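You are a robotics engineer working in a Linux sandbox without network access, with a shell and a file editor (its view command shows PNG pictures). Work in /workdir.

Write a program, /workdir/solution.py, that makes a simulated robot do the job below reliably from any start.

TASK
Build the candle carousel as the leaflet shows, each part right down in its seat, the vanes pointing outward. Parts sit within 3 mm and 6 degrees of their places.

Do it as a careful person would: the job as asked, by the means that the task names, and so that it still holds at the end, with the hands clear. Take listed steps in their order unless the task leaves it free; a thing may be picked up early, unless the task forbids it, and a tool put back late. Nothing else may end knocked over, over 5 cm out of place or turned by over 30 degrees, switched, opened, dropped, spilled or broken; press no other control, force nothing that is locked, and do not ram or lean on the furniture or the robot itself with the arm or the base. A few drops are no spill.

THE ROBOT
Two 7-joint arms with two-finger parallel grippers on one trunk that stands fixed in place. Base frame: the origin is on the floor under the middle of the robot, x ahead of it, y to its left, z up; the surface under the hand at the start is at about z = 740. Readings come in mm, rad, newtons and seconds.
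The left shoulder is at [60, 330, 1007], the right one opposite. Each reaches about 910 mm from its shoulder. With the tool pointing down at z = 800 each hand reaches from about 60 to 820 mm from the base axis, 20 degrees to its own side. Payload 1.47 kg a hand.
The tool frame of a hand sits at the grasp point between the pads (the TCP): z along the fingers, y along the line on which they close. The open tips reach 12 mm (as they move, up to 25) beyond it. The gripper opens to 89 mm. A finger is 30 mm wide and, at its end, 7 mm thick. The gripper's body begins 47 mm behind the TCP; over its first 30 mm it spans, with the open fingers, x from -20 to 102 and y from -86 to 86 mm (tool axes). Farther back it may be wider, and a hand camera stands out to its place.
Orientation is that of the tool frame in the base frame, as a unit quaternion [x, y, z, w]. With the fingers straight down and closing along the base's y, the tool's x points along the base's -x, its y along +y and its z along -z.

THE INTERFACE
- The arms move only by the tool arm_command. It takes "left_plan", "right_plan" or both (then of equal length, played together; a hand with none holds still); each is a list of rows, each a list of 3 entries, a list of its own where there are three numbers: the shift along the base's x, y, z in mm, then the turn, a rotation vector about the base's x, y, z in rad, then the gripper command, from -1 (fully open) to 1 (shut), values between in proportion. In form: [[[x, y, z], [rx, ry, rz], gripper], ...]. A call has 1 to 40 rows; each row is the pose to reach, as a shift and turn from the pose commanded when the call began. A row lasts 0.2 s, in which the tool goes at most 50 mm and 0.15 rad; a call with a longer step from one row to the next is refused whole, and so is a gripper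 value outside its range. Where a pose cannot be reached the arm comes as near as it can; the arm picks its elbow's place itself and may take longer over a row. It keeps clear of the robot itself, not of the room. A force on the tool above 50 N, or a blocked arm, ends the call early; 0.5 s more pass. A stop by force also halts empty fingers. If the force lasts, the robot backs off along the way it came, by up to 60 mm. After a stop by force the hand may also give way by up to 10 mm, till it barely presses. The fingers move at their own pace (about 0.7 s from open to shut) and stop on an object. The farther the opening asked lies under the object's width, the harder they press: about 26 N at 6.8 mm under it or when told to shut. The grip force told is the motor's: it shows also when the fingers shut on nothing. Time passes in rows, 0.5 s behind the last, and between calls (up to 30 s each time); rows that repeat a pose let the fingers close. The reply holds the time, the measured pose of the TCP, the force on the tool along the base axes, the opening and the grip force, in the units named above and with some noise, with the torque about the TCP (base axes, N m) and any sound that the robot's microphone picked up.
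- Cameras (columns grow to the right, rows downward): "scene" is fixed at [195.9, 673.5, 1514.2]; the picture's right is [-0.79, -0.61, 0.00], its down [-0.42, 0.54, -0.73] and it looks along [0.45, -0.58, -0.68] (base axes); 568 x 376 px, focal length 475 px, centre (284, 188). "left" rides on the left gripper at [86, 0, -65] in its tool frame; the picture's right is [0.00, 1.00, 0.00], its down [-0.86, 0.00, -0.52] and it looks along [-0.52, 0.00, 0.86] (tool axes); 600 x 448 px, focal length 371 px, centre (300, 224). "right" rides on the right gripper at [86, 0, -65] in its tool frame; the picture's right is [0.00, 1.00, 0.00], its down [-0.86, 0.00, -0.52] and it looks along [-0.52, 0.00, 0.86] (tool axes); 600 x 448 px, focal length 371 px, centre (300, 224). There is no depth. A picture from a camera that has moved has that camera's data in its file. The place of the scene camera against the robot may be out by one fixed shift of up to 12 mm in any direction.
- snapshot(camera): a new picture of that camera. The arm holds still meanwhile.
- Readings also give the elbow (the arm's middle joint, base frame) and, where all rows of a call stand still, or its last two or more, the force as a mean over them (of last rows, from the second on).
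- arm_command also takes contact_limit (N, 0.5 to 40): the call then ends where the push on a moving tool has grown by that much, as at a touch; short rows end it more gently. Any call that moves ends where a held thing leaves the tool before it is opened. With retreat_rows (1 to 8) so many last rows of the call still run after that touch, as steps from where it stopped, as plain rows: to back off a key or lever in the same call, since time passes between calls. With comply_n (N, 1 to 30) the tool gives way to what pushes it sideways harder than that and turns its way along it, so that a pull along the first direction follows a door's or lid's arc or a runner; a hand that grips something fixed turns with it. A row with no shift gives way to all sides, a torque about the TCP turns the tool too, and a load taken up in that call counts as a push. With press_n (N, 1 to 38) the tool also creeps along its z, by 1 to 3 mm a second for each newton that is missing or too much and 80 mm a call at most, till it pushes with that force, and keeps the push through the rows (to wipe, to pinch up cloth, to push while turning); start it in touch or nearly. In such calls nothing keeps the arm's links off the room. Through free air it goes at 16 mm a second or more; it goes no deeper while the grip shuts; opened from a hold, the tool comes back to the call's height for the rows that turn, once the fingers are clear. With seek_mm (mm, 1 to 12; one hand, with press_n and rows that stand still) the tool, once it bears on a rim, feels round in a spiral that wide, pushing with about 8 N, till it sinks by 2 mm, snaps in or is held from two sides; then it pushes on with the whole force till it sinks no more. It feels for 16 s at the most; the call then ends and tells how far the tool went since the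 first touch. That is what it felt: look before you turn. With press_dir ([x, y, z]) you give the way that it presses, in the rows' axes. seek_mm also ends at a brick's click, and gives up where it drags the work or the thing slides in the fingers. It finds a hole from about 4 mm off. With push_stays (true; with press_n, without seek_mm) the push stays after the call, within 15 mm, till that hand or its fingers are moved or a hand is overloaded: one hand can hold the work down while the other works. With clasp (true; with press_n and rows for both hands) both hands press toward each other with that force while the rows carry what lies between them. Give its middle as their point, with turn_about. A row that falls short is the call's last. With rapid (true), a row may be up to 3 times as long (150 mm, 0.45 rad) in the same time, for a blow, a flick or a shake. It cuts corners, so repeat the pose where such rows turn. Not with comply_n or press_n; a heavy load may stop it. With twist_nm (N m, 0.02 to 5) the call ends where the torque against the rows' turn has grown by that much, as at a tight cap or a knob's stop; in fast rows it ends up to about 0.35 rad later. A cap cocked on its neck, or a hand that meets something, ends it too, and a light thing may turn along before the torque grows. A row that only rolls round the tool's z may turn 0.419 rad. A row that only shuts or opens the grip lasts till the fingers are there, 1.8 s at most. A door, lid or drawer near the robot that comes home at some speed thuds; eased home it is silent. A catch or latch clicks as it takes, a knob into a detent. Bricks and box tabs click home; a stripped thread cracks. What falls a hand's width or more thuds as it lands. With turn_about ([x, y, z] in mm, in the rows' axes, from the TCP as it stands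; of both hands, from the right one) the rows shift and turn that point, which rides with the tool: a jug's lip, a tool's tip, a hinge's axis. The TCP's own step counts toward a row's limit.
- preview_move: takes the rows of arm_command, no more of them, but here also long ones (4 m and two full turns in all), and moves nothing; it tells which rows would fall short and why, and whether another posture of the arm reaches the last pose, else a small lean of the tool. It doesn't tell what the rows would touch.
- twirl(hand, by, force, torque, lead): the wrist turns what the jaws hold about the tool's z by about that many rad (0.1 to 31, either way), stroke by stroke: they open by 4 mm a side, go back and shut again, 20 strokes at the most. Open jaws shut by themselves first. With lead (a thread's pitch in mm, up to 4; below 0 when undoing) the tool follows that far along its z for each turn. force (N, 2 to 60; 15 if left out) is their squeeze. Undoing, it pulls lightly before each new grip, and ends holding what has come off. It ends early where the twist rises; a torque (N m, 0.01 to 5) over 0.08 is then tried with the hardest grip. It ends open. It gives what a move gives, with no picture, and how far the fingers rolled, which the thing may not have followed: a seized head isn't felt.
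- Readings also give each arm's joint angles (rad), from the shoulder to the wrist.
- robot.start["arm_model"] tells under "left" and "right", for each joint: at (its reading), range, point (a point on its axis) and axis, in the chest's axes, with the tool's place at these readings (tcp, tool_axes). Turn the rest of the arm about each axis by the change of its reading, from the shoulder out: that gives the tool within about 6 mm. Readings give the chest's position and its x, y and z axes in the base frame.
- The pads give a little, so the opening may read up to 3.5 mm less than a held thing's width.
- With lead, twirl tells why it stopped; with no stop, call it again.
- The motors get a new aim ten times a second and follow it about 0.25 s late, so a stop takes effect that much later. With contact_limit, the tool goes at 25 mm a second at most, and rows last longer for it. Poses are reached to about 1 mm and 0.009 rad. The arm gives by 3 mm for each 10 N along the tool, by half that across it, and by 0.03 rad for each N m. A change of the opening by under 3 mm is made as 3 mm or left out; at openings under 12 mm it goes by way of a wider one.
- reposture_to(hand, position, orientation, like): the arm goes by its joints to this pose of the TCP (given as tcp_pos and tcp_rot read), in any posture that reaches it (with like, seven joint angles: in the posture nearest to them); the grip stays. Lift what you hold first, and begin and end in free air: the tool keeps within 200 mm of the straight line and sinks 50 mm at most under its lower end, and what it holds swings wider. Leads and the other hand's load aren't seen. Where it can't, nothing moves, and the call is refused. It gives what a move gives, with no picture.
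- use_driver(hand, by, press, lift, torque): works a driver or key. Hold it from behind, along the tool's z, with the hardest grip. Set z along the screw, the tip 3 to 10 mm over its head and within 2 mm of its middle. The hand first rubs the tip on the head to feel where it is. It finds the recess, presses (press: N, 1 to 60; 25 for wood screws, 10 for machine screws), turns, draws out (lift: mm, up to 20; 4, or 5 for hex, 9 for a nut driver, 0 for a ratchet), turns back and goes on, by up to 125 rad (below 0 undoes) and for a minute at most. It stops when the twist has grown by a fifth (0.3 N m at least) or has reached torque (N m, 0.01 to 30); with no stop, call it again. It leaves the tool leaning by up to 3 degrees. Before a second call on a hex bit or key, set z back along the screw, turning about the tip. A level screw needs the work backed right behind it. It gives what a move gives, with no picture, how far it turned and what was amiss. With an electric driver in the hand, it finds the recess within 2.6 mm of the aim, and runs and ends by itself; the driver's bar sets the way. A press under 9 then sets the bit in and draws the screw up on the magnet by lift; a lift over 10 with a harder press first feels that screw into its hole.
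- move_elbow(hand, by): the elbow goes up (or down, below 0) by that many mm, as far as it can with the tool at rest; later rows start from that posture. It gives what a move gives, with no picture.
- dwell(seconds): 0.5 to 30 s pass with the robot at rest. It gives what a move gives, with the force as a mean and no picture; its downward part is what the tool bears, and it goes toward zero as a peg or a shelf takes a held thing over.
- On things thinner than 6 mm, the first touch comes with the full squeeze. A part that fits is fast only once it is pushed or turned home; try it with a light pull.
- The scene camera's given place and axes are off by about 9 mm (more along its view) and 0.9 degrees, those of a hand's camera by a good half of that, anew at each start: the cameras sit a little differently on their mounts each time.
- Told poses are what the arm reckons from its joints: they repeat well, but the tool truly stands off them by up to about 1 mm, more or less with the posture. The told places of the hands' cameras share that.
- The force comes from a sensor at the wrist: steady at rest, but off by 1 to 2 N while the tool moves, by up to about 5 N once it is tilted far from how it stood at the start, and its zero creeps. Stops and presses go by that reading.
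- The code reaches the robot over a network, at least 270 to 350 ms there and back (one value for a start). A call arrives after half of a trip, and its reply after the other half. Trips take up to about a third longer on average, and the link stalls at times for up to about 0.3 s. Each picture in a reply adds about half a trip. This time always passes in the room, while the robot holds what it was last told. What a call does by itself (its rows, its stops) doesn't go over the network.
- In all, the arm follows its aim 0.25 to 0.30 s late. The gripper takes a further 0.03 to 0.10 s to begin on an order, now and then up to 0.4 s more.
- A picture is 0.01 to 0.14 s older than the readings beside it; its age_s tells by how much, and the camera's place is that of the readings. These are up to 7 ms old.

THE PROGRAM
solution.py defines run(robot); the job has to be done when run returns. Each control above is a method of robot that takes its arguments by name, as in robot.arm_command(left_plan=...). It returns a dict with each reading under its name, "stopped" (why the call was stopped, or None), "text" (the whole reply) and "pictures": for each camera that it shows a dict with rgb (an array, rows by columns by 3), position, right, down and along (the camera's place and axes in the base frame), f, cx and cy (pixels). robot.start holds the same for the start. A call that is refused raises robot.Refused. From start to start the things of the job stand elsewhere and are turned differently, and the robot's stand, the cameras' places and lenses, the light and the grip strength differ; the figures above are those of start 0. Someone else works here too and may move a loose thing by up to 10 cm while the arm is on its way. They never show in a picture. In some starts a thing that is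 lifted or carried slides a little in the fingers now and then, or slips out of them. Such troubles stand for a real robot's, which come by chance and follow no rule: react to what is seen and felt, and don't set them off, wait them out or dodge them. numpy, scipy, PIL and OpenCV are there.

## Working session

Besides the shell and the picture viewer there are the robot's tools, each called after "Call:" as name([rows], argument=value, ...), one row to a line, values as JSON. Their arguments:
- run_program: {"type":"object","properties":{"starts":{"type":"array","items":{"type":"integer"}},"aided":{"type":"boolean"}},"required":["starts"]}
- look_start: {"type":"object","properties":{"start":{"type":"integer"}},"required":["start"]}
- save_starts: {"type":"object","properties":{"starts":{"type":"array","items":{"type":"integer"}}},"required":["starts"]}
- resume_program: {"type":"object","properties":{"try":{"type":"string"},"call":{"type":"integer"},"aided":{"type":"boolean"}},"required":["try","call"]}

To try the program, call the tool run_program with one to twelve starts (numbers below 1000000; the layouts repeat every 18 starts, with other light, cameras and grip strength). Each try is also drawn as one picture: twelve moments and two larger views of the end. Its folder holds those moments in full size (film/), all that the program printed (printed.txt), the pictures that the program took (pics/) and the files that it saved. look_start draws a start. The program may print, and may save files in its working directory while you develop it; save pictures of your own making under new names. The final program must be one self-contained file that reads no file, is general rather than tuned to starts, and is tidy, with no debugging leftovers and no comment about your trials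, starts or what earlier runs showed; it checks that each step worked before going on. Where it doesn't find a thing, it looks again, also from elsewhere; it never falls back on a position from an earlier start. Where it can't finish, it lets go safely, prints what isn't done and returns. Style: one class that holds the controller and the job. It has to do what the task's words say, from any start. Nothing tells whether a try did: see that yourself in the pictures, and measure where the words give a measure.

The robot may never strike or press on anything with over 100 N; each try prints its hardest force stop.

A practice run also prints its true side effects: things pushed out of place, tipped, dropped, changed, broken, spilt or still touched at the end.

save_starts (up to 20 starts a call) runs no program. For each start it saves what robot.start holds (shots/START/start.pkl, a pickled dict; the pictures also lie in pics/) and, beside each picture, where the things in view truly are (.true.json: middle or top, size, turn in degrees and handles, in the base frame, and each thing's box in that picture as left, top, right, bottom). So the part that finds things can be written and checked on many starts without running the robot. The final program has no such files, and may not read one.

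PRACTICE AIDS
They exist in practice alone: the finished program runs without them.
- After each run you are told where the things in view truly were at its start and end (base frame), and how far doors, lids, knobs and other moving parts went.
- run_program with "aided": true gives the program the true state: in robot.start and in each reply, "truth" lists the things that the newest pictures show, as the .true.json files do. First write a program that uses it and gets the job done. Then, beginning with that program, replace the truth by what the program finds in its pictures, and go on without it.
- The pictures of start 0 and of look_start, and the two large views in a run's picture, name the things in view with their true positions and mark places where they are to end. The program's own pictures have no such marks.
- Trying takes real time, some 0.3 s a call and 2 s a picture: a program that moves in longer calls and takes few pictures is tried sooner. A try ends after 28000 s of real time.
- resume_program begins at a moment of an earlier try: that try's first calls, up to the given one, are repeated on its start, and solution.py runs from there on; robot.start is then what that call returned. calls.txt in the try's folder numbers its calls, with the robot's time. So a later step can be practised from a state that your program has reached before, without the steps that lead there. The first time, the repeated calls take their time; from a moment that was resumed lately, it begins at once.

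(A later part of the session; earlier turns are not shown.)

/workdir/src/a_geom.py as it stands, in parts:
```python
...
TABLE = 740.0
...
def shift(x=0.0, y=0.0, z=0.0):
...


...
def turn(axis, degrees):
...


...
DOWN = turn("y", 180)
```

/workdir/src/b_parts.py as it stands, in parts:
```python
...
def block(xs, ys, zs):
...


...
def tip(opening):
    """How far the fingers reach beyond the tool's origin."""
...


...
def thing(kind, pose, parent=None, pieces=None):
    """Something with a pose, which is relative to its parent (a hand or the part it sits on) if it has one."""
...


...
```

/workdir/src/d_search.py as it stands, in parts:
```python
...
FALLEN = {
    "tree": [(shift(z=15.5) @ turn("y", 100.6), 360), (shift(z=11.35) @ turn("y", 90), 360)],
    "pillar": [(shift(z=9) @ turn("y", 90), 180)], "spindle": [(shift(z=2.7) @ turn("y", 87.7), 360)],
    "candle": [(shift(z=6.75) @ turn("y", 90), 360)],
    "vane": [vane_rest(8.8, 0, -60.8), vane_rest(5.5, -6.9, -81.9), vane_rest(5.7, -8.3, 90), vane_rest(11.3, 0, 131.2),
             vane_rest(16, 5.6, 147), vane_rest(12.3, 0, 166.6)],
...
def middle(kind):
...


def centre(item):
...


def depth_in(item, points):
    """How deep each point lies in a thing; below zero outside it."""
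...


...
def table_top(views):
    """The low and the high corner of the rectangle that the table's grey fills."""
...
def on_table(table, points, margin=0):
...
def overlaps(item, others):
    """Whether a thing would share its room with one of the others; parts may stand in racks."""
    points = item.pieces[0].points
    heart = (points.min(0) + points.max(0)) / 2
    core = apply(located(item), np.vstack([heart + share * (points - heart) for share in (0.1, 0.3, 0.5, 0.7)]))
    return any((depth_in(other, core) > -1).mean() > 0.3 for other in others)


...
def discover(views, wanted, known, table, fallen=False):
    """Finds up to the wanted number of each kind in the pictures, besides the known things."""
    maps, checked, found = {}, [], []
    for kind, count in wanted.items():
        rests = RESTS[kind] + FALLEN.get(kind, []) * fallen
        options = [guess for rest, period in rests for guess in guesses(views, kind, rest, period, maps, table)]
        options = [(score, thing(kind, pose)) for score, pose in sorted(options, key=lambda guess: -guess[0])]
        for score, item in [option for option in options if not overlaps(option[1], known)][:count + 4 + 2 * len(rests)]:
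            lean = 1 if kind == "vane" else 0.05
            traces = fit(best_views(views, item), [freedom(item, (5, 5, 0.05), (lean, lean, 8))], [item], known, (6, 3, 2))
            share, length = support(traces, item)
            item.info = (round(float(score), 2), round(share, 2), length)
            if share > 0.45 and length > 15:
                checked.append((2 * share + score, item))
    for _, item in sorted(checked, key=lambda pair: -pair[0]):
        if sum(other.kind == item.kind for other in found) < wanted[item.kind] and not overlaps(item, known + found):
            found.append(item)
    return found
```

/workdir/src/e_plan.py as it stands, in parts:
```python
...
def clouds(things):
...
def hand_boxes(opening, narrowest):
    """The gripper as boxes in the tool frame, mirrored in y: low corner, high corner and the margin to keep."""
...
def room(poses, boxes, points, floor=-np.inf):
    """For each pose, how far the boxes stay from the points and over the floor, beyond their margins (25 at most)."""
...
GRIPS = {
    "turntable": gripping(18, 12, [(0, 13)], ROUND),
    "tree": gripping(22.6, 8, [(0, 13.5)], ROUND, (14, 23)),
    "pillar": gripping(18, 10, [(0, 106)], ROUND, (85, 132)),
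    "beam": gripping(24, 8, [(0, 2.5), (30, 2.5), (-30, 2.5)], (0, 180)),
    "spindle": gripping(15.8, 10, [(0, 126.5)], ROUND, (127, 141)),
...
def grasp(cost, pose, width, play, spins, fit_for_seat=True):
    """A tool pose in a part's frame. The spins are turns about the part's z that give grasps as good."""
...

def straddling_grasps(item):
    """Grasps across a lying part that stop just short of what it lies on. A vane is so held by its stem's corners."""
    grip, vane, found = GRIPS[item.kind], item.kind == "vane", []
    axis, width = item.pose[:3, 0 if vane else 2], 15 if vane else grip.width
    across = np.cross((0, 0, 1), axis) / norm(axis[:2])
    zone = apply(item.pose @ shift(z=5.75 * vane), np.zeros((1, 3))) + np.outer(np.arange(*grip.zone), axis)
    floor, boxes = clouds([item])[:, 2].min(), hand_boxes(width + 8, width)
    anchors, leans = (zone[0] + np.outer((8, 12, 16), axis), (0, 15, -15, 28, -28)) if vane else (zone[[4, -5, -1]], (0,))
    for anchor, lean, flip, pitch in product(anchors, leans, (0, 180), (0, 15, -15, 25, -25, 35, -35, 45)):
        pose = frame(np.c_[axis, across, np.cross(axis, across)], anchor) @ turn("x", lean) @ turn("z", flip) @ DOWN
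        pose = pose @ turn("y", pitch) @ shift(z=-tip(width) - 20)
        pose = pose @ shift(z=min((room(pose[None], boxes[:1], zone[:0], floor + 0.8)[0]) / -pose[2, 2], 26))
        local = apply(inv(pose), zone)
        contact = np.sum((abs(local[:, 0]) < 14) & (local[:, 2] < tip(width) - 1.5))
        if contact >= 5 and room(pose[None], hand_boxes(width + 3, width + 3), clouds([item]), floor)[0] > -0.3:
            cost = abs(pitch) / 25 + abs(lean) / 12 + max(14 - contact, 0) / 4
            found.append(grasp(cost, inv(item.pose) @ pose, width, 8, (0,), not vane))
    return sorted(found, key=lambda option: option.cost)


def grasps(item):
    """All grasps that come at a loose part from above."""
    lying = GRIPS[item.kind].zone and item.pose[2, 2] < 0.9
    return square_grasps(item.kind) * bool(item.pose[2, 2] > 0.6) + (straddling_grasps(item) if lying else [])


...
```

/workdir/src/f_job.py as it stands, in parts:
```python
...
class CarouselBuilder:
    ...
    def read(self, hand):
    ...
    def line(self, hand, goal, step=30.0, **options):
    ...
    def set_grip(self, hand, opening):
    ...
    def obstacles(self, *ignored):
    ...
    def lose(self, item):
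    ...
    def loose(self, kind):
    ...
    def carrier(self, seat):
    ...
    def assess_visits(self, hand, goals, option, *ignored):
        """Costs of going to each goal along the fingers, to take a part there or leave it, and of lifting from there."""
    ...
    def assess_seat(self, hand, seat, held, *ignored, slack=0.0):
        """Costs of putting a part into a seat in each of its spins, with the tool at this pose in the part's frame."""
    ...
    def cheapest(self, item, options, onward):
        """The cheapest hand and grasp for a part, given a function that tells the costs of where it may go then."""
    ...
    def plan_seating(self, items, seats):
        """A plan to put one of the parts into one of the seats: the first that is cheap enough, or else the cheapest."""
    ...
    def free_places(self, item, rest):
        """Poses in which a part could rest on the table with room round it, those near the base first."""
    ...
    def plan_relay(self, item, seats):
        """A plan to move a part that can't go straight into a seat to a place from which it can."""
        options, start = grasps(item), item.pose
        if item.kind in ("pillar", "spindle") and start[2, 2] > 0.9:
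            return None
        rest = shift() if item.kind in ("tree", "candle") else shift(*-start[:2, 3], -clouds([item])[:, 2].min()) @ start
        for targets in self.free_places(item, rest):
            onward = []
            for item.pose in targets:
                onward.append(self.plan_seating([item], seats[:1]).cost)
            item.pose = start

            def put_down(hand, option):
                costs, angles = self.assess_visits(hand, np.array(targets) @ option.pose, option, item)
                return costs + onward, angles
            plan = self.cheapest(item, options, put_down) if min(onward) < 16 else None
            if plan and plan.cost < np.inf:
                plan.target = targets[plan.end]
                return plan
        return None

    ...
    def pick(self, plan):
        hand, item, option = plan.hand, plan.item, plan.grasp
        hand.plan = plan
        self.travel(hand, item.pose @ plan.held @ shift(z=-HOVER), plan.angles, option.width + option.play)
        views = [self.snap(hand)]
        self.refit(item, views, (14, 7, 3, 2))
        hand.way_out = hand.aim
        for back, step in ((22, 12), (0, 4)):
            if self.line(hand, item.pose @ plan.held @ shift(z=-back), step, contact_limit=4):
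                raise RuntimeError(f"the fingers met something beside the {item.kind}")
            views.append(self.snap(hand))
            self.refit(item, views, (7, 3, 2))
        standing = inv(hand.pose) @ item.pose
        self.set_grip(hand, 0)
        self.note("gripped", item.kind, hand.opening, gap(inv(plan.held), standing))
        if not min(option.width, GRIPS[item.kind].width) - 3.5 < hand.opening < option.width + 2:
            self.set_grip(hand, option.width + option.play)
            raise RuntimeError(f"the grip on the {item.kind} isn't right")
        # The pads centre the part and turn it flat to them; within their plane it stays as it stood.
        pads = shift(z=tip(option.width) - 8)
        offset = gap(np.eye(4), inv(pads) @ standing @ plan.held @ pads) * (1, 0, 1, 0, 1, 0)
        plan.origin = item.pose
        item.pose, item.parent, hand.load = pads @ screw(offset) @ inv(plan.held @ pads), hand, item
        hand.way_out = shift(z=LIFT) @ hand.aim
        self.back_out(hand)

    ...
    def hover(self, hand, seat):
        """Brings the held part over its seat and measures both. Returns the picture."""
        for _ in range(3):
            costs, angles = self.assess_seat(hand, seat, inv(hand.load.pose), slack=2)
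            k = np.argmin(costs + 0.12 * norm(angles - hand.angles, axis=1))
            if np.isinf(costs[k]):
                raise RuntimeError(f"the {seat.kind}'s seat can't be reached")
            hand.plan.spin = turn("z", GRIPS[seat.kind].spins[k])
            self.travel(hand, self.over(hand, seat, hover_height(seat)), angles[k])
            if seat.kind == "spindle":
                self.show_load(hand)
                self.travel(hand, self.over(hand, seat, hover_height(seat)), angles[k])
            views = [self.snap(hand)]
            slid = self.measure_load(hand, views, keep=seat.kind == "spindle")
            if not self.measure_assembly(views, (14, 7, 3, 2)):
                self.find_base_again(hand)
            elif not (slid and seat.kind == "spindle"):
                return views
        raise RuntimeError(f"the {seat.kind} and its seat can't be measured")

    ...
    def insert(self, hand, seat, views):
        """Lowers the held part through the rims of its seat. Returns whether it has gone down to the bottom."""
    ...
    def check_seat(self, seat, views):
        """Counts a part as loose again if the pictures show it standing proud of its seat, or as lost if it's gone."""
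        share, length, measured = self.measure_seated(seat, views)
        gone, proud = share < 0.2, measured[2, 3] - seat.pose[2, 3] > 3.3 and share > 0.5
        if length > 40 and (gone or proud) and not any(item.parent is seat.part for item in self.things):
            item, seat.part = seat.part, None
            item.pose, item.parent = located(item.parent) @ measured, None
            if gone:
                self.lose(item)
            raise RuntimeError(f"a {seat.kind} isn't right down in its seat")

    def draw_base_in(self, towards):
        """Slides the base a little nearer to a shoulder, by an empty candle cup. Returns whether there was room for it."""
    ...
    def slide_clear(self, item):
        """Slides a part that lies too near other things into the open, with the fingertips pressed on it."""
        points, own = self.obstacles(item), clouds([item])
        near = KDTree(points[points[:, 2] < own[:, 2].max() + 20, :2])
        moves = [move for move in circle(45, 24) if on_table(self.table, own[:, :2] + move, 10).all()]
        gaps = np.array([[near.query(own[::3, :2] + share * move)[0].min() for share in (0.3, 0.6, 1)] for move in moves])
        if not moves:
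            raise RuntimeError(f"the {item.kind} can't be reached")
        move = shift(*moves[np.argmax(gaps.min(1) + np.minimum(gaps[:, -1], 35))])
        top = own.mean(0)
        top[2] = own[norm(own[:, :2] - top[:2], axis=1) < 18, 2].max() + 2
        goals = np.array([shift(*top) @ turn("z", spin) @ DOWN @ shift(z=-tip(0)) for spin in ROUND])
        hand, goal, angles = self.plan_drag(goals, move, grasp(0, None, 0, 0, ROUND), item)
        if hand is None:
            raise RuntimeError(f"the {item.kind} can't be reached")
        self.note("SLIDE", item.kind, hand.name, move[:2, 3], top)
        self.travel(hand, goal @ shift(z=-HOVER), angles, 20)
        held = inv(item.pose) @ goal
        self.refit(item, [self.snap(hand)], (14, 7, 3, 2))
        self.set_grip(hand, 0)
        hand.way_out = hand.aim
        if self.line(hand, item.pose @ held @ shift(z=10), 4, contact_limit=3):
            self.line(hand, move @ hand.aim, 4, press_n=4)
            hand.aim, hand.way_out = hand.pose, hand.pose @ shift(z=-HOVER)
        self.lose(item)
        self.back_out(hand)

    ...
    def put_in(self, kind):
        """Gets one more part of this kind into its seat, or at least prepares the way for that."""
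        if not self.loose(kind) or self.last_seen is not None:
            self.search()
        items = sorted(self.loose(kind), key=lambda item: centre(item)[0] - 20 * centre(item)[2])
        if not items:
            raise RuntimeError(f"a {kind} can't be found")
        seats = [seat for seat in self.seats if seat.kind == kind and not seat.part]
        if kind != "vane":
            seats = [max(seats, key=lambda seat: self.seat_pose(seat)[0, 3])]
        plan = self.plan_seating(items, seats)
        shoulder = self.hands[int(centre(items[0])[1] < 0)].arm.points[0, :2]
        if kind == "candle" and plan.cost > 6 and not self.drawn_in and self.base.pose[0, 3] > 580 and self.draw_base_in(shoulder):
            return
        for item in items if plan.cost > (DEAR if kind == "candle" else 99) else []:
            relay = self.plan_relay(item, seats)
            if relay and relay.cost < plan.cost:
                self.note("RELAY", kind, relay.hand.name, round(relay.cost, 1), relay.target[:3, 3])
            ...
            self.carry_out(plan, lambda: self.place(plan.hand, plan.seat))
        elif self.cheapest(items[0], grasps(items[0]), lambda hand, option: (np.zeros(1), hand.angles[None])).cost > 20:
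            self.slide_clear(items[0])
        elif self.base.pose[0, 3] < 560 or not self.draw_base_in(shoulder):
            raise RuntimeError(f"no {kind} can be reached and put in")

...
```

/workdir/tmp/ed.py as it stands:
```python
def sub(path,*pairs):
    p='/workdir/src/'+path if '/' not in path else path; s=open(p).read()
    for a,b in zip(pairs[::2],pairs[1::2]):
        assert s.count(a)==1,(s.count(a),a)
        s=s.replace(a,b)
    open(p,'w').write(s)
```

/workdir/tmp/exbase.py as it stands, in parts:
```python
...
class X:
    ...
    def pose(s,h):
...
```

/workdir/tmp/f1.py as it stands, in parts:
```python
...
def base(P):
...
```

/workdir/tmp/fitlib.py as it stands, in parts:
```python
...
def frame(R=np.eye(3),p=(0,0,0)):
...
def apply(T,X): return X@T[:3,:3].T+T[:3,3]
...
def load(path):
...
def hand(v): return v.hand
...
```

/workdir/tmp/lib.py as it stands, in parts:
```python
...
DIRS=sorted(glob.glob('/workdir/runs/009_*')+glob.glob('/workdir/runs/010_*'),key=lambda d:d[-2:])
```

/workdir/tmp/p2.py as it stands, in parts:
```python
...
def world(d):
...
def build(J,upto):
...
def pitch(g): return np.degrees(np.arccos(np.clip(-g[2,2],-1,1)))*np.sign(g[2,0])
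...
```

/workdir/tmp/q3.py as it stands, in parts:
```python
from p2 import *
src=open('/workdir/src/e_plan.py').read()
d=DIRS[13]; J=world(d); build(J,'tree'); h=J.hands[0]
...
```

```bash
cd /workdir; grep -B14 -A16 "isn't right down" runs/017_start86/log.txt | grep -v "TRUTH.*\(spindle\|beam\|pillar\|candle\|tree\)" | cut -c1-180; grep -h "SEATED vane" runs/017_start*/log.txt | sed 's/[][]/ /g' | awk '{print $10}' | sort -n | awk '{a[NR]=$1} END {print a[1],a[int(NR*0.1)],a[int(NR/2)],a[int(NR*0.9)],a[NR-3],a[NR-2],a[NR-1],a[NR],NR}'
```

```text
999/1775 p190 c495 assembly 0.57 985 [ 0.15  1.03 -0.65 -0.    0.   -0.26] [-0.07  0.4  -0.03 -0.13 -0.55  0.69]
1003/1781 p191 c497 load vane 0.94 55 [ 0.07  0.07  0.    0.11 -0.01  0.04] 0.94 55 [ 0.3   0.07 -0.18  0.11  0.05  0.04]
1003/1785 p191 c497 assembly 0.59 2272 [ 0.32 -0.92 -1.08 -0.   -0.    0.27] [-0.7   0.84 -0.08  0.04  0.08 -0.33]
1009/1798 p191 c499 try vane (0 0) [ 0.   -0.3  -0.18] [-0.07  0.23 -5.28]
1011/1808 p191 c500 DOWN vane [-0.23 -0.04  0.92]
1011/1812 p192 c501 assembly 0.63 1362 [-0.01  0.05 -1.06 -0.    0.   -0.13] [-0.57  1.08 -0.07  0.13  0.32 -0.08]
1017/1832 p194 c505 assembly 0.60 2522 [ 0.21 -0.15 -1.01 -0.    0.    0.06] [-0.41  0.75 -0.02 -0.64  0.81 -0.59]
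1017/1833 p194 c505 SEATED vane 0.79 181 [ 0.08 -0.19  1.7   2.82  0.55  0.03]
1048/1866 p200 c518 assembly 0.66 6725 [-0.21 -0.   -1.49 -0.    0.    0.01] [ 0.45  0.52 -0.1  -0.61 -0.    0.33]
1048/1867 p200 c518 SEATED vane 0.73 679 [-0.16 -0.18  2.6   1.94  1.52  0.51]
1048/1867 p200 c518 SEATED vane 0.79 699 [-0.34  0.2   2.02 -1.99 -1.25 -0.03]
1048/1867 p200 c518 SEATED vane 0.84 676 [-0.51 -0.36  1.59  3.36 -0.23 -0.12]
1048/1867 p200 c518 SEATED vane 0.89 706 [ 0.02  0.32  2.12 -2.43  1.67  0.05]
1048/1867 p200 c518 SEATED vane 0.79 669 [-0.39  0.11  3.33  0.66 -3.12 -0.21]
1048/1867 p200 c518 TROUBLE a vane isn't right down in its seat
1048/1868 p200 c518 PLAN vane left 2.70 pitch 8
1057/1875 p200 c519 reposture left 0.48 116.65 [-0.98 -0.18  0.81 -0.01  0.44  0.06 -0.35]
1059/1878 p201 c521 refit vane 0.93 113 [-1.81  0.76 -0.01 -0.01 -1.99  0.33] [-0.02  0.01 -0.02]
1063/1882 p202 c523 refit vane 0.85 104 [0.21 0.04 0.   0.83 0.67 0.08] [-0.26  0.05  0.02]
1066/1888 p203 c525 refit vane 0.63 86 [ 0.    0.2   0.08  0.14 -0.06  0.19] [ 0.68  0.02 -0.14]
1068/1893 p203 c526 gripped vane 9.90 [-0.47 -0.25 -0.16  0.17  0.29 -0.18]
1072/1903 p204 c529 load vane 0.85 39 [ 0.83  0.14 -0.25  0.02  0.83  0.05] 0.97 40 [1.09 0.13 0.72 0.01 0.55 0.05]
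1072/1904 p204 c529 assembly 0.87 1382 [ 0.61  0.25 -0.17 -0.    0.    0.14] [ 0.46  0.32 -0.02 -0.89 -0.46 -0.15]
1075/1910 p205 c531 load vane 1.00 40 [ 0.04 -0.06  0.02  0.02 -0.05 -0.03] 1.00 39 [ 0.1  -0.06  0.17  0.02 -0.7  -0.03]
1075/1911 p205 c531 assembly 0.83 2790 [ 0.   -0.09 -0.66 -0.    0.    0.01] [ 0.26  0.33 -0.08 -0.57 -0.5  -0.01]
1081/1922 p205 c533 try vane (0 0) [0.11 0.32 0.65] [ 0.35 -0.05 -6.24]
1083/1929 p205 c534 DOWN vane [-0.52  0.15  2.37]
0.33 1.11 1.77 2.45 2.86 2.87 2.94 3.33 142
```

```bash
cd /workdir/tmp; cat > e1.py <<'E'
from ed import sub
sub('d_search.py','''            lean = 1 if kind == "vane" else 0.05
''','''            lean = {"vane": 1, "spindle": 1.5, "pillar": 0.4}.get(kind, 0.05)
''','''    return any((depth_in(other, core) > -1).mean() > 0.3 for other in others)
''','''    return any((depth_in(other, core) > -1).mean() > 0.3 or other.kind == item.kind and other.parent is None
               and norm((centre(other) - centre(item)) * (1, 1, 0.3)) < 13 for other in others)
''')
sub('f_job.py','''            self.set_grip(hand, option.width + option.play)
            raise''','''            self.set_grip(hand, option.width + option.play)
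            self.lose(item)
            raise''',
'''            costs, angles = self.assess_seat(hand, seat, inv(hand.load.pose), slack=2)
''','''            costs, angles = self.assess_seat(hand, seat, inv(hand.load.pose), slack=2)
            if np.isinf(costs.min()):
                costs, angles = self.assess_seat(hand, seat, hand.plan.held, slack=2)
''','''        if self.line(hand, item.pose @ held @ shift(z=10), 4, contact_limit=3):
''','''        if self.line(hand, item.pose @ held @ shift(z=top[2] - TABLE - 2), 4, contact_limit=3):
''','''seat.pose[2, 3] > 3.3 and''','''seat.pose[2, 3] > (4.5 if seat.kind == "vane" else 3.3) and''')
E
python e1.py; (OMP_NUM_THREADS=1 python sv3.py '017_start7*' '015_start5*' '015_start70' > p1a.txt 2>&1 &); OMP_NUM_THREADS=1 python sv3.py '017_start8*' 015_start4 > p1b.txt 2>&1; sleep 25; cat p1a.txt p1b.txt | cut -d']' -f2- | sed 's/leaflet \S*//; s/candle \S*//' | tr '\n' '|'; python s4.py spindle 017 2>&1 | tail -3; grep -h "try spindle" ../runs/017*/log.txt | awk '{print $6,$7}' | sort | uniq -c; grep -h " tip " ../runs/017*/log.txt | cut -d'[' -f2 | awk '{printf "%s ",$1}'
```

```text
 []  pillar 0.37/0.57 spindle 0.60/0.54 vane rack 0.74/0.61 | [{'pillar rack': 1}] vane 0.70/0.62 pillar 0.39/0.54 | [] pillar 0.38/0.68 spindle 0.58/0.66| [] spindle 0.58/0.57 pillar 0.38/0.58 vane rack 0.64/0.65| [] spindle 0.54/0.60 pillar 0.39/0.57 | []  pillar 0.41/0.56 spindle 0.46/0.55| [] pillar 0.38/0.63 spindle 0.56/0.59| [{'pillar rack': 1}] pillar 0.41/0.67 | []  pillar 0.40/0.56 spindle 0.56/0.49 | [] pillar 0.38/0.69 spindle 0.61/0.63 | []  pillar 0.33/0.73 spindle 0.51/0.66 | [] pillar 0.37/0.70 spindle 0.57/0.56 | [] pillar 0.33/0.70| [] pillar 0.39/0.61 spindle 0.51/0.61| [] pillar 0.38/0.67| [] vane 0.69/0.62 spindle 0.60/0.64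 pillar 0.36/0.50|    return pickle.load(open('%s/v%03d.pkl'%(d,n),'rb'))
                       ~~~~^^^^^^^^^^^^^^^^^^^^^^^^^^^
FileNotFoundError: [Errno 2] No such file or directory: '/workdir/runs/017_start83/v080.pkl'
     24 (0 0)
1.67 3.87 1.78 0.48 2.17 0.12 1.07 0.48 3.84 0.36 0.24 0.12 
```

```bash
cd /workdir/tmp; python - <<'E'
from ed import sub
sub('d_search.py','share > 0.45 and length > 15','share > (0.45 if fallen else 0.4) and length > 15')
E
cat > p4.py <<'E'
"""planner on fallen parts: python p4.py kind idx.."""
from p2 import *
kind=sys.argv[1]
for a in sys.argv[2:]:
  for trial in range(2):
    d=DIRS[int(a)]; J=world(d); J.table=table_top([v for v in load(d)[0] if v.tag=='survey']); build(J,kind); rng=np.random.default_rng(int(a)*7+trial); out=[]; t0=time.time()
    L=J.loose(kind); it=L[rng.integers(len(L))]; seats=[s for s in J.seats if s.kind==kind]
    for o in L:
        if o is not it: s=seats.pop(rng.integers(len(seats))); s.part=o; o.parent=J.carrier(s); o.pose=s.pose
    P=J.obstacles(it); home=centre(it)[:2]
    for _ in range(200):
        rest=FALLEN[kind][0][0]; rest=shift(*-apply(rest,middle(kind)[None])[0,:2],TABLE)@rest
        it.pose=shift(*home+rng.normal(0,50,2))@turn('z',rng.uniform(0,360))@rest
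        if KDTree(P[P[:,2]<790,:2]).query(clouds([it])[:,:2])[0].min()>2 and on_table(J.table,clouds([it])).all(): break
    start=centre(it)[:2].round()
    def carry(plan,put):
        item=plan.item
        if hasattr(plan,'target'): out.append('RELAY-%s%.0f%s:%.0f'%(plan.hand.name[0],pitch(item.pose@plan.held),plan.target[:2,3].round(),plan.cost)); item.pose=plan.target; return
        out.append(f"{item.kind[:2]}-{plan.hand.name[0]}{pitch(item.pose@plan.held):.0f}/{pitch(plan.held):.0f}:{plan.cost:.0f}")
        item.parent=J.carrier(plan.seat); item.pose=plan.seat.pose; plan.seat.part=item
    class Drag(Exception): pass
    def note(*w):
        if w[0]=='DRAG': out.append('DRAG'); J.base.pose=shift(*w[3])@J.base.pose; J.drawn_in=True; raise Drag()
        if w[0]=='SLIDE': out.append('SLIDE'); it.pose=shift(*w[3])@it.pose; raise Drag()
    J.carry_out=carry; J.note=note
    for _ in range(4):
        if it.parent: break
        try: J.put_in(kind)
        except Drag: pass
        except RuntimeError as e: out.append('FAIL'); break
    print(kind,int(d[-2:])%18,start,'%.0fs'%(time.time()-t0),*out,flush=True)
E
(for k in tree pillar; do OMP_NUM_THREADS=1 timeout 280 python p4.py $k 0 2 4 6 9 11; done > p1a.txt 2>&1 &); for k in candle spindle; do OMP_NUM_THREADS=1 timeout 280 python p4.py $k 0 2 4 6 9 11; done > p1b.txt 2>&1; sleep 5; cat p1a.txt p1b.txt
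```

```text
pillar 0 [610. 261.] 4s pi-l-0/-90:2
pillar 0 [578. 116.] 3s pi-l0/90:2
pillar 2 [574. 147.] 3s pi-l0/90:2
pillar 2 [593. 390.] 1s pi-l-0/-90:1
pillar 4 [710. 192.] 3s pi-l-0/-90:2
pillar 4 [605. 232.] 1s pi-l0/90:2
/workdir/src/f_job.py:710: RuntimeWarning: invalid value encountered in arcsin
  self.note("PLAN", kind, plan.hand.name, round(plan.cost, 1), "pitch", round(np.degrees(np.arcsin(plan.held[2, 0]))))
Traceback (most recent call last):
  File "/workdir/tmp/p4.py", line 28, in <module>
    try: J.put_in(kind)
         ~~~~~~~~^^^^^^
  File "/workdir/src/f_job.py", line 710, in put_in
    self.note("PLAN", kind, plan.hand.name, round(plan.cost, 1), "pitch", round(np.degrees(np.arcsin(plan.held[2, 0]))))
                                                                          ~~~~~^^^^^^^^^^^^^^^^^^^^^^^^^^^^^^^^^^^^^^^^
ValueError: cannot convert float NaN to integer
spindle 0 [557. 232.] 6s sp-l-2/-90:5
/workdir/src/f_job.py:710: RuntimeWarning: invalid value encountered in arcsin
  self.note("PLAN", kind, plan.hand.name, round(plan.cost, 1), "pitch", round(np.degrees(np.arcsin(plan.held[2, 0]))))
Traceback (most recent call last):
  File "/workdir/tmp/p4.py", line 28, in <module>
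    try: J.put_in(kind)
         ~~~~~~~~^^^^^^
  File "/workdir/src/f_job.py", line 710, in put_in
    self.note("PLAN", kind, plan.hand.name, round(plan.cost, 1), "pitch", round(np.degrees(np.arcsin(plan.held[2, 0]))))
                                                                          ~~~~~^^^^^^^^^^^^^^^^^^^^^^^^^^^^^^^^^^^^^^^^
ValueError: cannot convert float NaN to integer
```

```bash
cd /workdir/tmp; sed -i 's/np.arcsin(plan.held\[2, 0\])/np.arcsin(0.9999 * plan.held[2, 0])/' ../src/f_job.py; cat > p5.py <<'E'
from p2 import *
for kind in('tree','candle','pillar','spindle'):
    rest=FALLEN[kind][0][0]; it=thing(kind,shift(500,200,740)@rest); G=grasps(it)
    print(kind,len(G),sorted(set((round(pitch(it.pose@g.pose)),round(np.degrees(np.arccos(-g.pose[2,2]))),round(g.cost,1)) for g in G)))
E
python p5.py; (OMP_NUM_THREADS=1 timeout 100 python -m cProfile -s cumtime p4.py candle 4 | head -24 | cut -c1-150)
```

```text
tree 37 [(-36, 65, np.float64(3.2)), (-26, 75, np.float64(1.8)), (-26, 75, np.float64(2.1)), (-24, 125, np.float64(2.6)), (-14, 115, np.float64(2.2)), (-11, 90, np.float64(1.2)), (-4, 105, np.float64(1.8)), (4, 105, np.float64(1.8)), (11, 90, np.float64(1.2)), (14, 115, np.float64(2.2)), (24, 125, np.float64(2.6)), (26, 75, np.float64(1.8)), (26, 75, np.float64(2.1)), (34, 135, np.float64(3.3)), (34, 135, np.float64(4.0)), (36, 65, np.float64(3.2))]
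candle 27 [(-35, 55, np.float64(3.2)), (-35, 125, np.float64(3.2)), (-25, 65, np.float64(2.2)), (-25, 115, np.float64(2.2)), (-15, 75, np.float64(0.6)), (-15, 105, np.float64(0.6)), (0, 90, 0.0), (15, 75, np.float64(0.6)), (15, 105, np.float64(0.6)), (25, 65, np.float64(2.2)), (25, 115, np.float64(2.2)), (35, 55, np.float64(3.2)), (35, 125, np.float64(3.2)), (45, 45, np.float64(3.8)), (45, 135, np.float64(3.8))]
pillar 31 [(-35, 55, np.float64(1.9)), (-25, 65, 1.0), (-25, 115, 1.0), (-15, 75, 0.6), (-15, 75, np.float64(0.8)), (-15, 75, np.float64(1.8)), (-15, 105, 0.6), (-15, 105, np.float64(0.8)), (0, 90, 0.0), (15, 75, 0.6), (15, 75, np.float64(0.8)), (15, 75, np.float64(1.8)), (15, 105, 0.6), (15, 105, np.float64(0.8)), (25, 65, 1.0), (25, 115, 1.0), (35, 55, np.float64(1.9)), (35, 125, np.float64(1.9)), (45, 45, np.float64(2.6)), (45, 135, np.float64(2.6))]
spindle 25 [(-27, 115, np.float64(2.0)), (-27, 115, np.float64(3.2)), (-23, 65, np.float64(2.5)), (-17, 105, np.float64(0.6)), (-17, 105, np.float64(0.8)), (-17, 105, np.float64(2.4)), (-13, 75, np.float64(0.6)), (-13, 75, np.float64(0.8)), (-13, 75, np.float64(1.8)), (-2, 90, np.float64(0.0)), (2, 90, np.float64(0.0)), (13, 75, np.float64(0.6)), (13, 75, np.float64(0.8)), (13, 75, np.float64(1.8)), (17, 105, np.float64(0.6)), (17, 105, np.float64(0.8)), (17, 105, np.float64(2.4)), (23, 65, np.float64(2.5)), (27, 115, np.float64(2.0)), (27, 115, np.float64(3.2)), (37, 125, np.float64(3.4))]
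candle 4 [ 643. -365.] 2s ca-r-15/75:9
candle 4 [ 565. -408.] 1s ca-r0/90:2
         1217329 function calls (1183613 primitive calls) in 6.361 seconds

   Ordered by: cumulative time

   ncalls  tottime  percall  cumtime  percall filename:lineno(function)
    395/1    0.003    0.000    6.362    6.362 {built-in method builtins.exec}
        1    0.010    0.010    6.362    6.362 p4.py:1(<module>)
        2    0.000    0.000    2.241    1.121 f_job.py:689(put_in)
        2    0.000    0.000    2.241    1.120 f_job.py:403(plan_seating)
        2    0.002    0.001    2.172    1.086 f_job.py:385(cheapest)
       67    0.006    0.000    2.093    0.031 f_job.py:156(assess)
        2    0.001    0.001    1.800    0.900 d_search.py:82(table_top)
        4    0.209    0.052    1.789    0.447 d_search.py:63(colour_map)
      399    0.676    0.002    1.742    0.004 e_plan.py:90(room)
       16    0.000    0.000    1.685    0.105 f_job.py:408(<lambda>)
       16    0.004    0.000    1.685    0.105 f_job.py:372(assess_seat)
       69    0.001    0.000    1.587    0.023 f_job.py:75(obstacles)
      136    0.004    0.000    1.586    0.012 e_plan.py:75(clouds)
       14    0.153    0.011    1.545    0.110 e_plan.py:60(cloud)
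       16    1.070    0.067    1.459    0.091 c_vision.py:26(tints)
    14293    1.434    0.000    1.434    0.000 {method 'reduce' of 'numpy.ufunc' objects}
      308    0.003    0.000    1.176    0.004 _arraysetops_impl.py:145(unique)
```

```bash
cd /workdir/tmp; python - <<'E'
from ed import sub
sub('f_job.py','''            onward = []
            for item.pose in targets:
                onward.append(self.plan_seating([item], seats[:1]).cost)
''','''            onward = []
            for item.pose in targets[:1] if stands else targets:
                onward.append(self.plan_seating([item], seats[:1]).cost)
''','''        rest = shift() if item.kind in ("tree", "candle") else shift(*-start[:2, 3], -clouds([item])[:, 2].min()) @ start
''','''        stands = item.kind == "candle"
        rest = shift() if stands else shift(*-start[:2, 3], -clouds([item])[:, 2].min()) @ start
''')
E
(for k in tree ; do OMP_NUM_THREADS=1 timeout 500 python p4.py $k 2 4 6 9 0; done > p1a.txt 2>&1 &); for k in candle spindle pillar; do OMP_NUM_THREADS=1 timeout 180 python p4.py $k 2 6 9 11 0; done > p1b.txt 2>&1; sleep 5; cat p1a.txt p1b.txt; python - <<'E'
import pickle,glob
for t in pickle.load(open('/workdir/runs/017_start72/v001.pkl','rb'))['truth']:
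    if 'tree' in t['name']: print(t); break
E
```

```text
tree 2 [409. 156.] 65s FAIL
tree 2 [401. 210.] 59s FAIL
tree 4 [449. 529.] 159s DRAG FAIL
candle 2 [ 429. -521.] 6s ca-r-35/55:5
candle 2 [ 536. -421.] 3s ca-r-35/55:5
candle 6 [ 696. -378.] 32s DRAG FAIL
candle 6 [ 579. -470.] 2s ca-r0/90:2
candle 9 [ 325. -429.] 2s ca-r35/-55:6
candle 9 [ 620. -475.] 3s ca-r45/-45:6
candle 13 [ 741. -506.] 1s ca-r0/90:2
candle 13 [ 539. -480.] 6s ca-r35/-55:7
candle 0 [ 523. -538.] 84s FAIL
candle 0 [ 674. -539.] 2s ca-r0/90:2
spindle 2 [477. 326.] 4s sp-l-13/75:8
spindle 2 [728. 380.] 31s RELAY-l-17[489. 346.]:9 sp-l-13/75:7
spindle 6 [767. 291.] 2s sp-l2/90:10
spindle 6 [678. 194.] 114s SLIDE sp-l-2/-90:5
spindle 9 [610. 409.] 2s sp-l13/-75:7
spindle 9 [606. 360.] 2s sp-l-13/75:7
pillar 2 [574. 147.] 5s pi-l0/90:2
pillar 2 [593. 390.] 1s pi-l-0/-90:1
pillar 6 [671. 273.] 1s pi-l0/90:1
pillar 6 [623. 223.] 2s pi-l0/90:1
pillar 9 [475. 222.] 1s pi-l-0/-90:1
pillar 9 [564. 103.] 2s pi-l0/90:6
pillar 13 [594. 157.] 3s pi-l0/90:2
pillar 13 [730. 319.] 2s pi-l-15/75:3
pillar 0 [610. 261.] 2s pi-l-0/-90:2
pillar 0 [578. 116.] 3s pi-l0/90:2
{'name': 'little fir tree', 'centre': [383.0, 59.0, 768.0], 'size': [23.0, 23.0, 56.0], 'yaw': -62.0, 'tilt': 0, 'foot_top_z': [740.0, 796.0]}
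```

```bash
cd /workdir/tmp; pkill -f p4.py; python - <<'E'
from ed import sub
s=open('/workdir/src/e_plan.py').read()
a=s.index('def straddling_grasps'); b=s.index('def grasps(item)')
s=s[:a]+'''def straddling_grasps(item):
    """Grasps across a lying part that stop just short of what it lies on. A vane is so held by its stem's corners."""
    grip, vane, found = GRIPS[item.kind], item.kind == "vane", []
    axis, width = item.pose[:3, 0 if vane else 2], 15 if vane else grip.width
    across = np.cross((0, 0, 1), axis) / norm(axis[:2])
    zone = apply(item.pose @ shift(z=5.75 * vane), np.zeros((1, 3))) + np.outer(np.arange(*grip.zone), axis)
    floor, boxes = clouds([item])[:, 2].min(), hand_boxes(width + 8, width)
    places, leans = ((8, 12, 16), (0, 15, -15, 28, -28)) if vane else (range(-12, len(zone) + 13, 3), (0,))
    for lean, flip, pitch in product(leans, (0, 180), (0, 15, -15, 25, -25, 35, -35, 45) + (55, 65) * (not vane)):
        options = []
        for place in places:
            pose = frame(np.c_[axis, across, np.cross(axis, across)], zone[0] + place * axis) @ turn("x", lean) @ turn("z", flip)
            pose = pose @ DOWN @ turn("y", pitch) @ shift(z=-tip(width) - 20)
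            pose = pose @ shift(z=min((room(pose[None], boxes[:1], zone[:0], floor + 0.8)[0]) / -pose[2, 2], 26))
            local = apply(inv(pose), zone)
            contact = np.sum((abs(local[:, 0]) < 14) & (local[:, 2] < tip(width) - 1.5))
            if contact >= 5 and room(pose[None], hand_boxes(width + 3, width + 3), clouds([item]), floor)[0] > -0.3:
                cost = abs(pitch) / 25 + abs(lean) / 12 + max(14 - contact, 0) / 4 - place / 100 * (not vane)
                options.append(grasp(cost, inv(item.pose) @ pose, width, 8, (0,), not vane))
        found += sorted(options, key=lambda option: option.cost)[:3 if vane else 2]
    return sorted(found, key=lambda option: option.cost)


'''+s[b:]
open('/workdir/src/e_plan.py','w').write(s)
sub('f_job.py','''        if item.kind in ("pillar", "spindle") and start[2, 2] > 0.9:
            return None
        stands = item.kind == "candle"
        rest = shift() if stands else shift(*-start[:2, 3], -clouds([item])[:, 2].min()) @ start
        for targets in self.free_places(item, rest):
            onward = []
            for item.pose in targets[:1] if stands else targets:
''','''        rests = [shift()] if item.kind in ("tree", "candle") else []
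        if start[2, 2] < 0.9 or item.kind not in ("tree", "candle", "pillar", "spindle"):
            rests.insert(item.kind == "candle", shift(*-start[:2, 3], -clouds([item])[:, 2].min()) @ start)
        for targets in [targets for rest in rests for targets in self.free_places(item, rest)]:
            onward = []
            for item.pose in targets[:1] if targets[0][2, 2] == 1 and item.kind != "beam" else targets:
''','''        elif self.cheapest(items[0], grasps(items[0]), lambda hand, option: (np.zeros(1), hand.angles[None])).cost > 20:
            self.slide_clear(items[0])
''','''        elif items[0].pose[2, 2] < 0.9 or kind == "beam" and self.failures["slide"] < 1:
            self.failures["slide"] += 1
            self.slide_clear(items[0])
''','''np.argmax(gaps.min(1) + np.minimum(gaps[:, -1], 35))''','''np.argmax(gaps.min(1) + np.minimum(gaps[:, -1], 35) - 0.1 * norm(own.mean(0)[:2] + moves - (520, 0), axis=1))''')
E
sed -i 's/np.float64//' p5.py; (for k in tree ; do OMP_NUM_THREADS=1 timeout 550 python p4.py $k 2 4 6 9 0; done > p1a.txt 2>&1 &); for k in candle spindle; do OMP_NUM_THREADS=1 timeout 270 python p4.py $k 6 0 9; done > p1b.txt 2>&1; sleep 100; cat p1a.txt p1b.txt
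```

```text
Still running in the background as job /tmp/bash_jobs.1000/c5413b3c505e (pid 2086).
```

```bash
cd /workdir/tmp; cat p1a.txt p1b.txt; python - <<'E'
from ed import sub
sub('f_job.py','''        elif items[0].pose[2, 2] < 0.9 or kind == "beam" and self.failures["slide"] < 1:
            self.failures["slide"] += 1
            self.slide_clear(items[0])
        elif self.base.pose[0, 3] < 560 or not self.draw_base_in(shoulder):
            raise RuntimeError(f"no {kind} can be reached and put in")
''','''        elif items[0].pose[2, 2] < 0.9 or self.base.pose[0, 3] < 560 or not self.draw_base_in(shoulder):
            self.slide_clear(items[0])
''','''        if not moves:
            raise RuntimeError(f"the {item.kind} can't be reached")
''','''        if not moves or own[:, 2].max() > TABLE + 30:
            raise RuntimeError(f"no {item.kind} can be reached and put in")
''')
E
python p5.py | head -2 | sed 's/np.float64//g; s/[()]//g'
```

```text
tree 2 [409. 156.] 341s SLIDE SLIDE SLIDE SLIDE
candle 6 [ 696. -378.] 181s SLIDE RELAY-r35[457. 186.]:11 ca-l-15/75:2
candle 6 [ 579. -470.] 3s ca-r0/90:2
spindle 6 [767. 291.] 42s RELAY-l-2[692. 214.]:16 sp-r63/-25:9
spindle 6 [678. 194.] 178s SLIDE RELAY-l-2[691. 197.]:9 sp-r63/-25:9
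spindle 0 [557. 232.] 6s sp-l63/-25:8
tree 34 [-36, 65, 2.2, -36, 65, 2.3, -26, 75, 1.8, -24, 125, 2.5, -14, 115, 2.1, -11, 90, 1.1, -11, 90, 1.2, -4, 105, 1.7, -4, 105, 1.8, 4, 105, 1.7, 4, 105, 1.8, 11, 90, 1.1, 11, 90, 1.2, 14, 115, 2.1, 24, 125, 2.5, 26, 75, 1.8, 34, 135, 2.9, 36, 65, 2.2, 36, 65, 2.3, 44, 145, 3.2, 44, 145, 3.3, 46, 55, 2.7, 54, 155, 3.6, 54, 155, 3.9, 56, 45, 3.1]
candle 36 [-35, 55, 3.0, -35, 55, 3.1, -35, 125, 2.7, -35, 125, 2.8, -25, 65, 2.1, -25, 115, 1.9, -15, 75, 0.4, -15, 75, 0.5, -15, 105, 0.3, 0, 90, -0.3, 15, 75, 0.4, 15, 75, 0.5, 15, 105, 0.3, 25, 65, 2.1, 25, 115, 1.9, 35, 55, 3.0, 35, 55, 3.1, 35, 125, 2.7, 35, 125, 2.8, 45, 45, 3.7, 45, 135, 3.4, 55, 35, 3.9, 55, 145, 3.5, 55, 145, 3.6]
```

```bash
cd /workdir/tmp; pkill -f p4.py; cat > p6.py <<'E'
from p2 import *
d=DIRS[2]; J=world(d); J.table=table_top([v for v in load(d)[0] if v.tag=='survey']); build(J,'tree'); it=J.loose('tree')[0]
rest=FALLEN['tree'][0][0]; rest=shift(*-apply(rest,middle('tree')[None])[0,:2],TABLE)@rest
T=J.free_places(it,rest)[0]; print(T[0][:3,3]); it.pose=T[0]; G=[g for g in grasps(it) if g.pose[2,2]<-0.3]; h=J.hands[0]; S=[s for s in J.seats if s.kind=='tree']
U=J.free_places(it,shift())[0]
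for g in G:
    low=apply(g.pose,block((-15.7,15.7),[0],[tip(22.6)]))[:,2].min()
    print(round(pitch(it.pose@g.pose)),round(pitch(g.pose)),'low %.1f'%low,'pick',J.assess_visits(h,np.array(T)@g.pose,g,it)[0],'seat',np.array([J.assess_seat(h,s,g.pose,it)[0].min() for s in S]),'stand %.1f'%J.assess_visits(h,np.array(U)@g.pose,g,it)[0].min())
E
OMP_NUM_THREADS=1 python p6.py
```

```text
[ 672.72  -60.   1495.5 ]
36 -65 low -1.4 pick [inf inf inf inf inf inf inf inf] seat [inf inf inf] stand inf
-36 65 low -1.4 pick [inf inf inf inf inf inf inf inf] seat [inf inf inf] stand inf
36 -65 low -4.7 pick [inf inf inf inf inf inf inf inf] seat [inf inf inf] stand inf
-36 65 low -4.7 pick [inf inf inf inf inf inf inf inf] seat [inf inf inf] stand inf
46 -55 low -2.4 pick [inf inf inf inf inf inf inf inf] seat [inf inf inf] stand inf
46 -55 low -5.9 pick [inf inf inf inf inf inf inf inf] seat [inf inf inf] stand inf
56 -45 low -2.4 pick [inf inf inf inf inf inf inf inf] seat [inf inf inf] stand inf
56 -45 low -6.1 pick [inf inf inf inf inf inf inf inf] seat [inf inf inf] stand inf
```

```bash
cd /workdir/tmp; python - <<'E'
from ed import sub
sub('e_plan.py','''                cost = abs(pitch) / 25 + abs(lean) / 12 + max(14 - contact, 0) / 4 - place / 100 * (not vane)
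                options.append(grasp(cost, inv(item.pose) @ pose, width, 8, (0,), not vane))
''','''                held = inv(item.pose) @ pose
                lowest = apply(held, block((-15.7, 15.7), [0], [tip(width)]))[:, 2].min()
                fit_for_seat = not vane and lowest > grip.zone[0] - 3.5
                cost = abs(pitch) / 25 + abs(lean) / 12 + max(14 - contact, 0) / 4 + (not vane) * (1 - fit_for_seat - place / 100)
                options.append(grasp(cost, held, width, 8, (0,), fit_for_seat))
''','range(-12, len(zone) + 13, 3)','range(-12, len(zone) + 15, 2)','(55, 65) * (not vane)','(8, 55) * (not vane)')
E
sed -i "s/; rest=shift(\*-apply(rest,middle('tree')\[None\])\[0,:2\],TABLE)@rest//; s/g.pose\[2,2\]<-0.3/g.pose[2,2]<0.1/" p6.py; OMP_NUM_THREADS=1 python p6.py
```

```text
[672.72 -60.   755.5 ]
11 -90 low 12.3 pick [ inf  inf  inf 0.45 1.23  inf  inf  inf] seat [inf inf inf] stand inf
-11 90 low 12.3 pick [ inf  inf  inf 1.99 1.22  inf  inf  inf] seat [inf inf inf] stand inf
19 -82 low 11.9 pick [ inf  inf 1.45 0.1  0.21  inf  inf  inf] seat [inf inf inf] stand inf
11 -90 low 14.3 pick [ inf  inf  inf 0.24 1.01  inf  inf  inf] seat [inf inf inf] stand inf
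-11 90 low 14.3 pick [ inf  inf  inf 1.77 1.01  inf  inf  inf] seat [inf inf inf] stand inf
19 -82 low 14.0 pick [ inf  inf 1.33 0.1  0.21  inf  inf  inf] seat [inf inf inf] stand inf
26 -75 low 3.8 pick [ inf  inf 0.51 0.18 0.34  inf  inf  inf] seat [inf inf inf] stand inf
-26 75 low 3.8 pick [ inf  inf 0.5  1.3  2.25  inf  inf  inf] seat [inf inf inf] stand inf
26 -75 low 1.7 pick [ inf  inf 0.6  0.18 0.34  inf  inf  inf] seat [inf inf inf] stand inf
-26 75 low 1.7 pick [ inf  inf 0.59 1.31 1.8   inf  inf  inf] seat [inf inf inf] stand inf
36 -65 low -1.4 pick [ inf  inf 0.61 2.03 0.85  inf  inf  inf] seat [inf inf inf] stand inf
-36 65 low -1.4 pick [ inf  inf 0.61  inf  inf  inf  inf  inf] seat [inf inf inf] stand inf
36 -65 low -3.6 pick [ inf  inf 0.61 1.99 0.81  inf  inf  inf] seat [inf inf inf] stand inf
-36 65 low -3.6 pick [ inf  inf 0.61  inf  inf  inf  inf  inf] seat [inf inf inf] stand inf
46 -55 low -1.3 pick [ inf  inf 0.82 2.55 2.58  inf  inf  inf] seat [inf inf inf] stand inf
46 -55 low -3.6 pick [ inf  inf 0.82 2.57 2.56  inf  inf  inf] seat [inf inf inf] stand inf
56 -45 low -2.4 pick [ inf  inf 3.76 5.16 4.52  inf  inf  inf] seat [inf inf inf] stand inf
56 -45 low -4.9 pick [ inf  inf 2.68 5.14 4.14  inf  inf  inf] seat [inf inf inf] stand inf
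```

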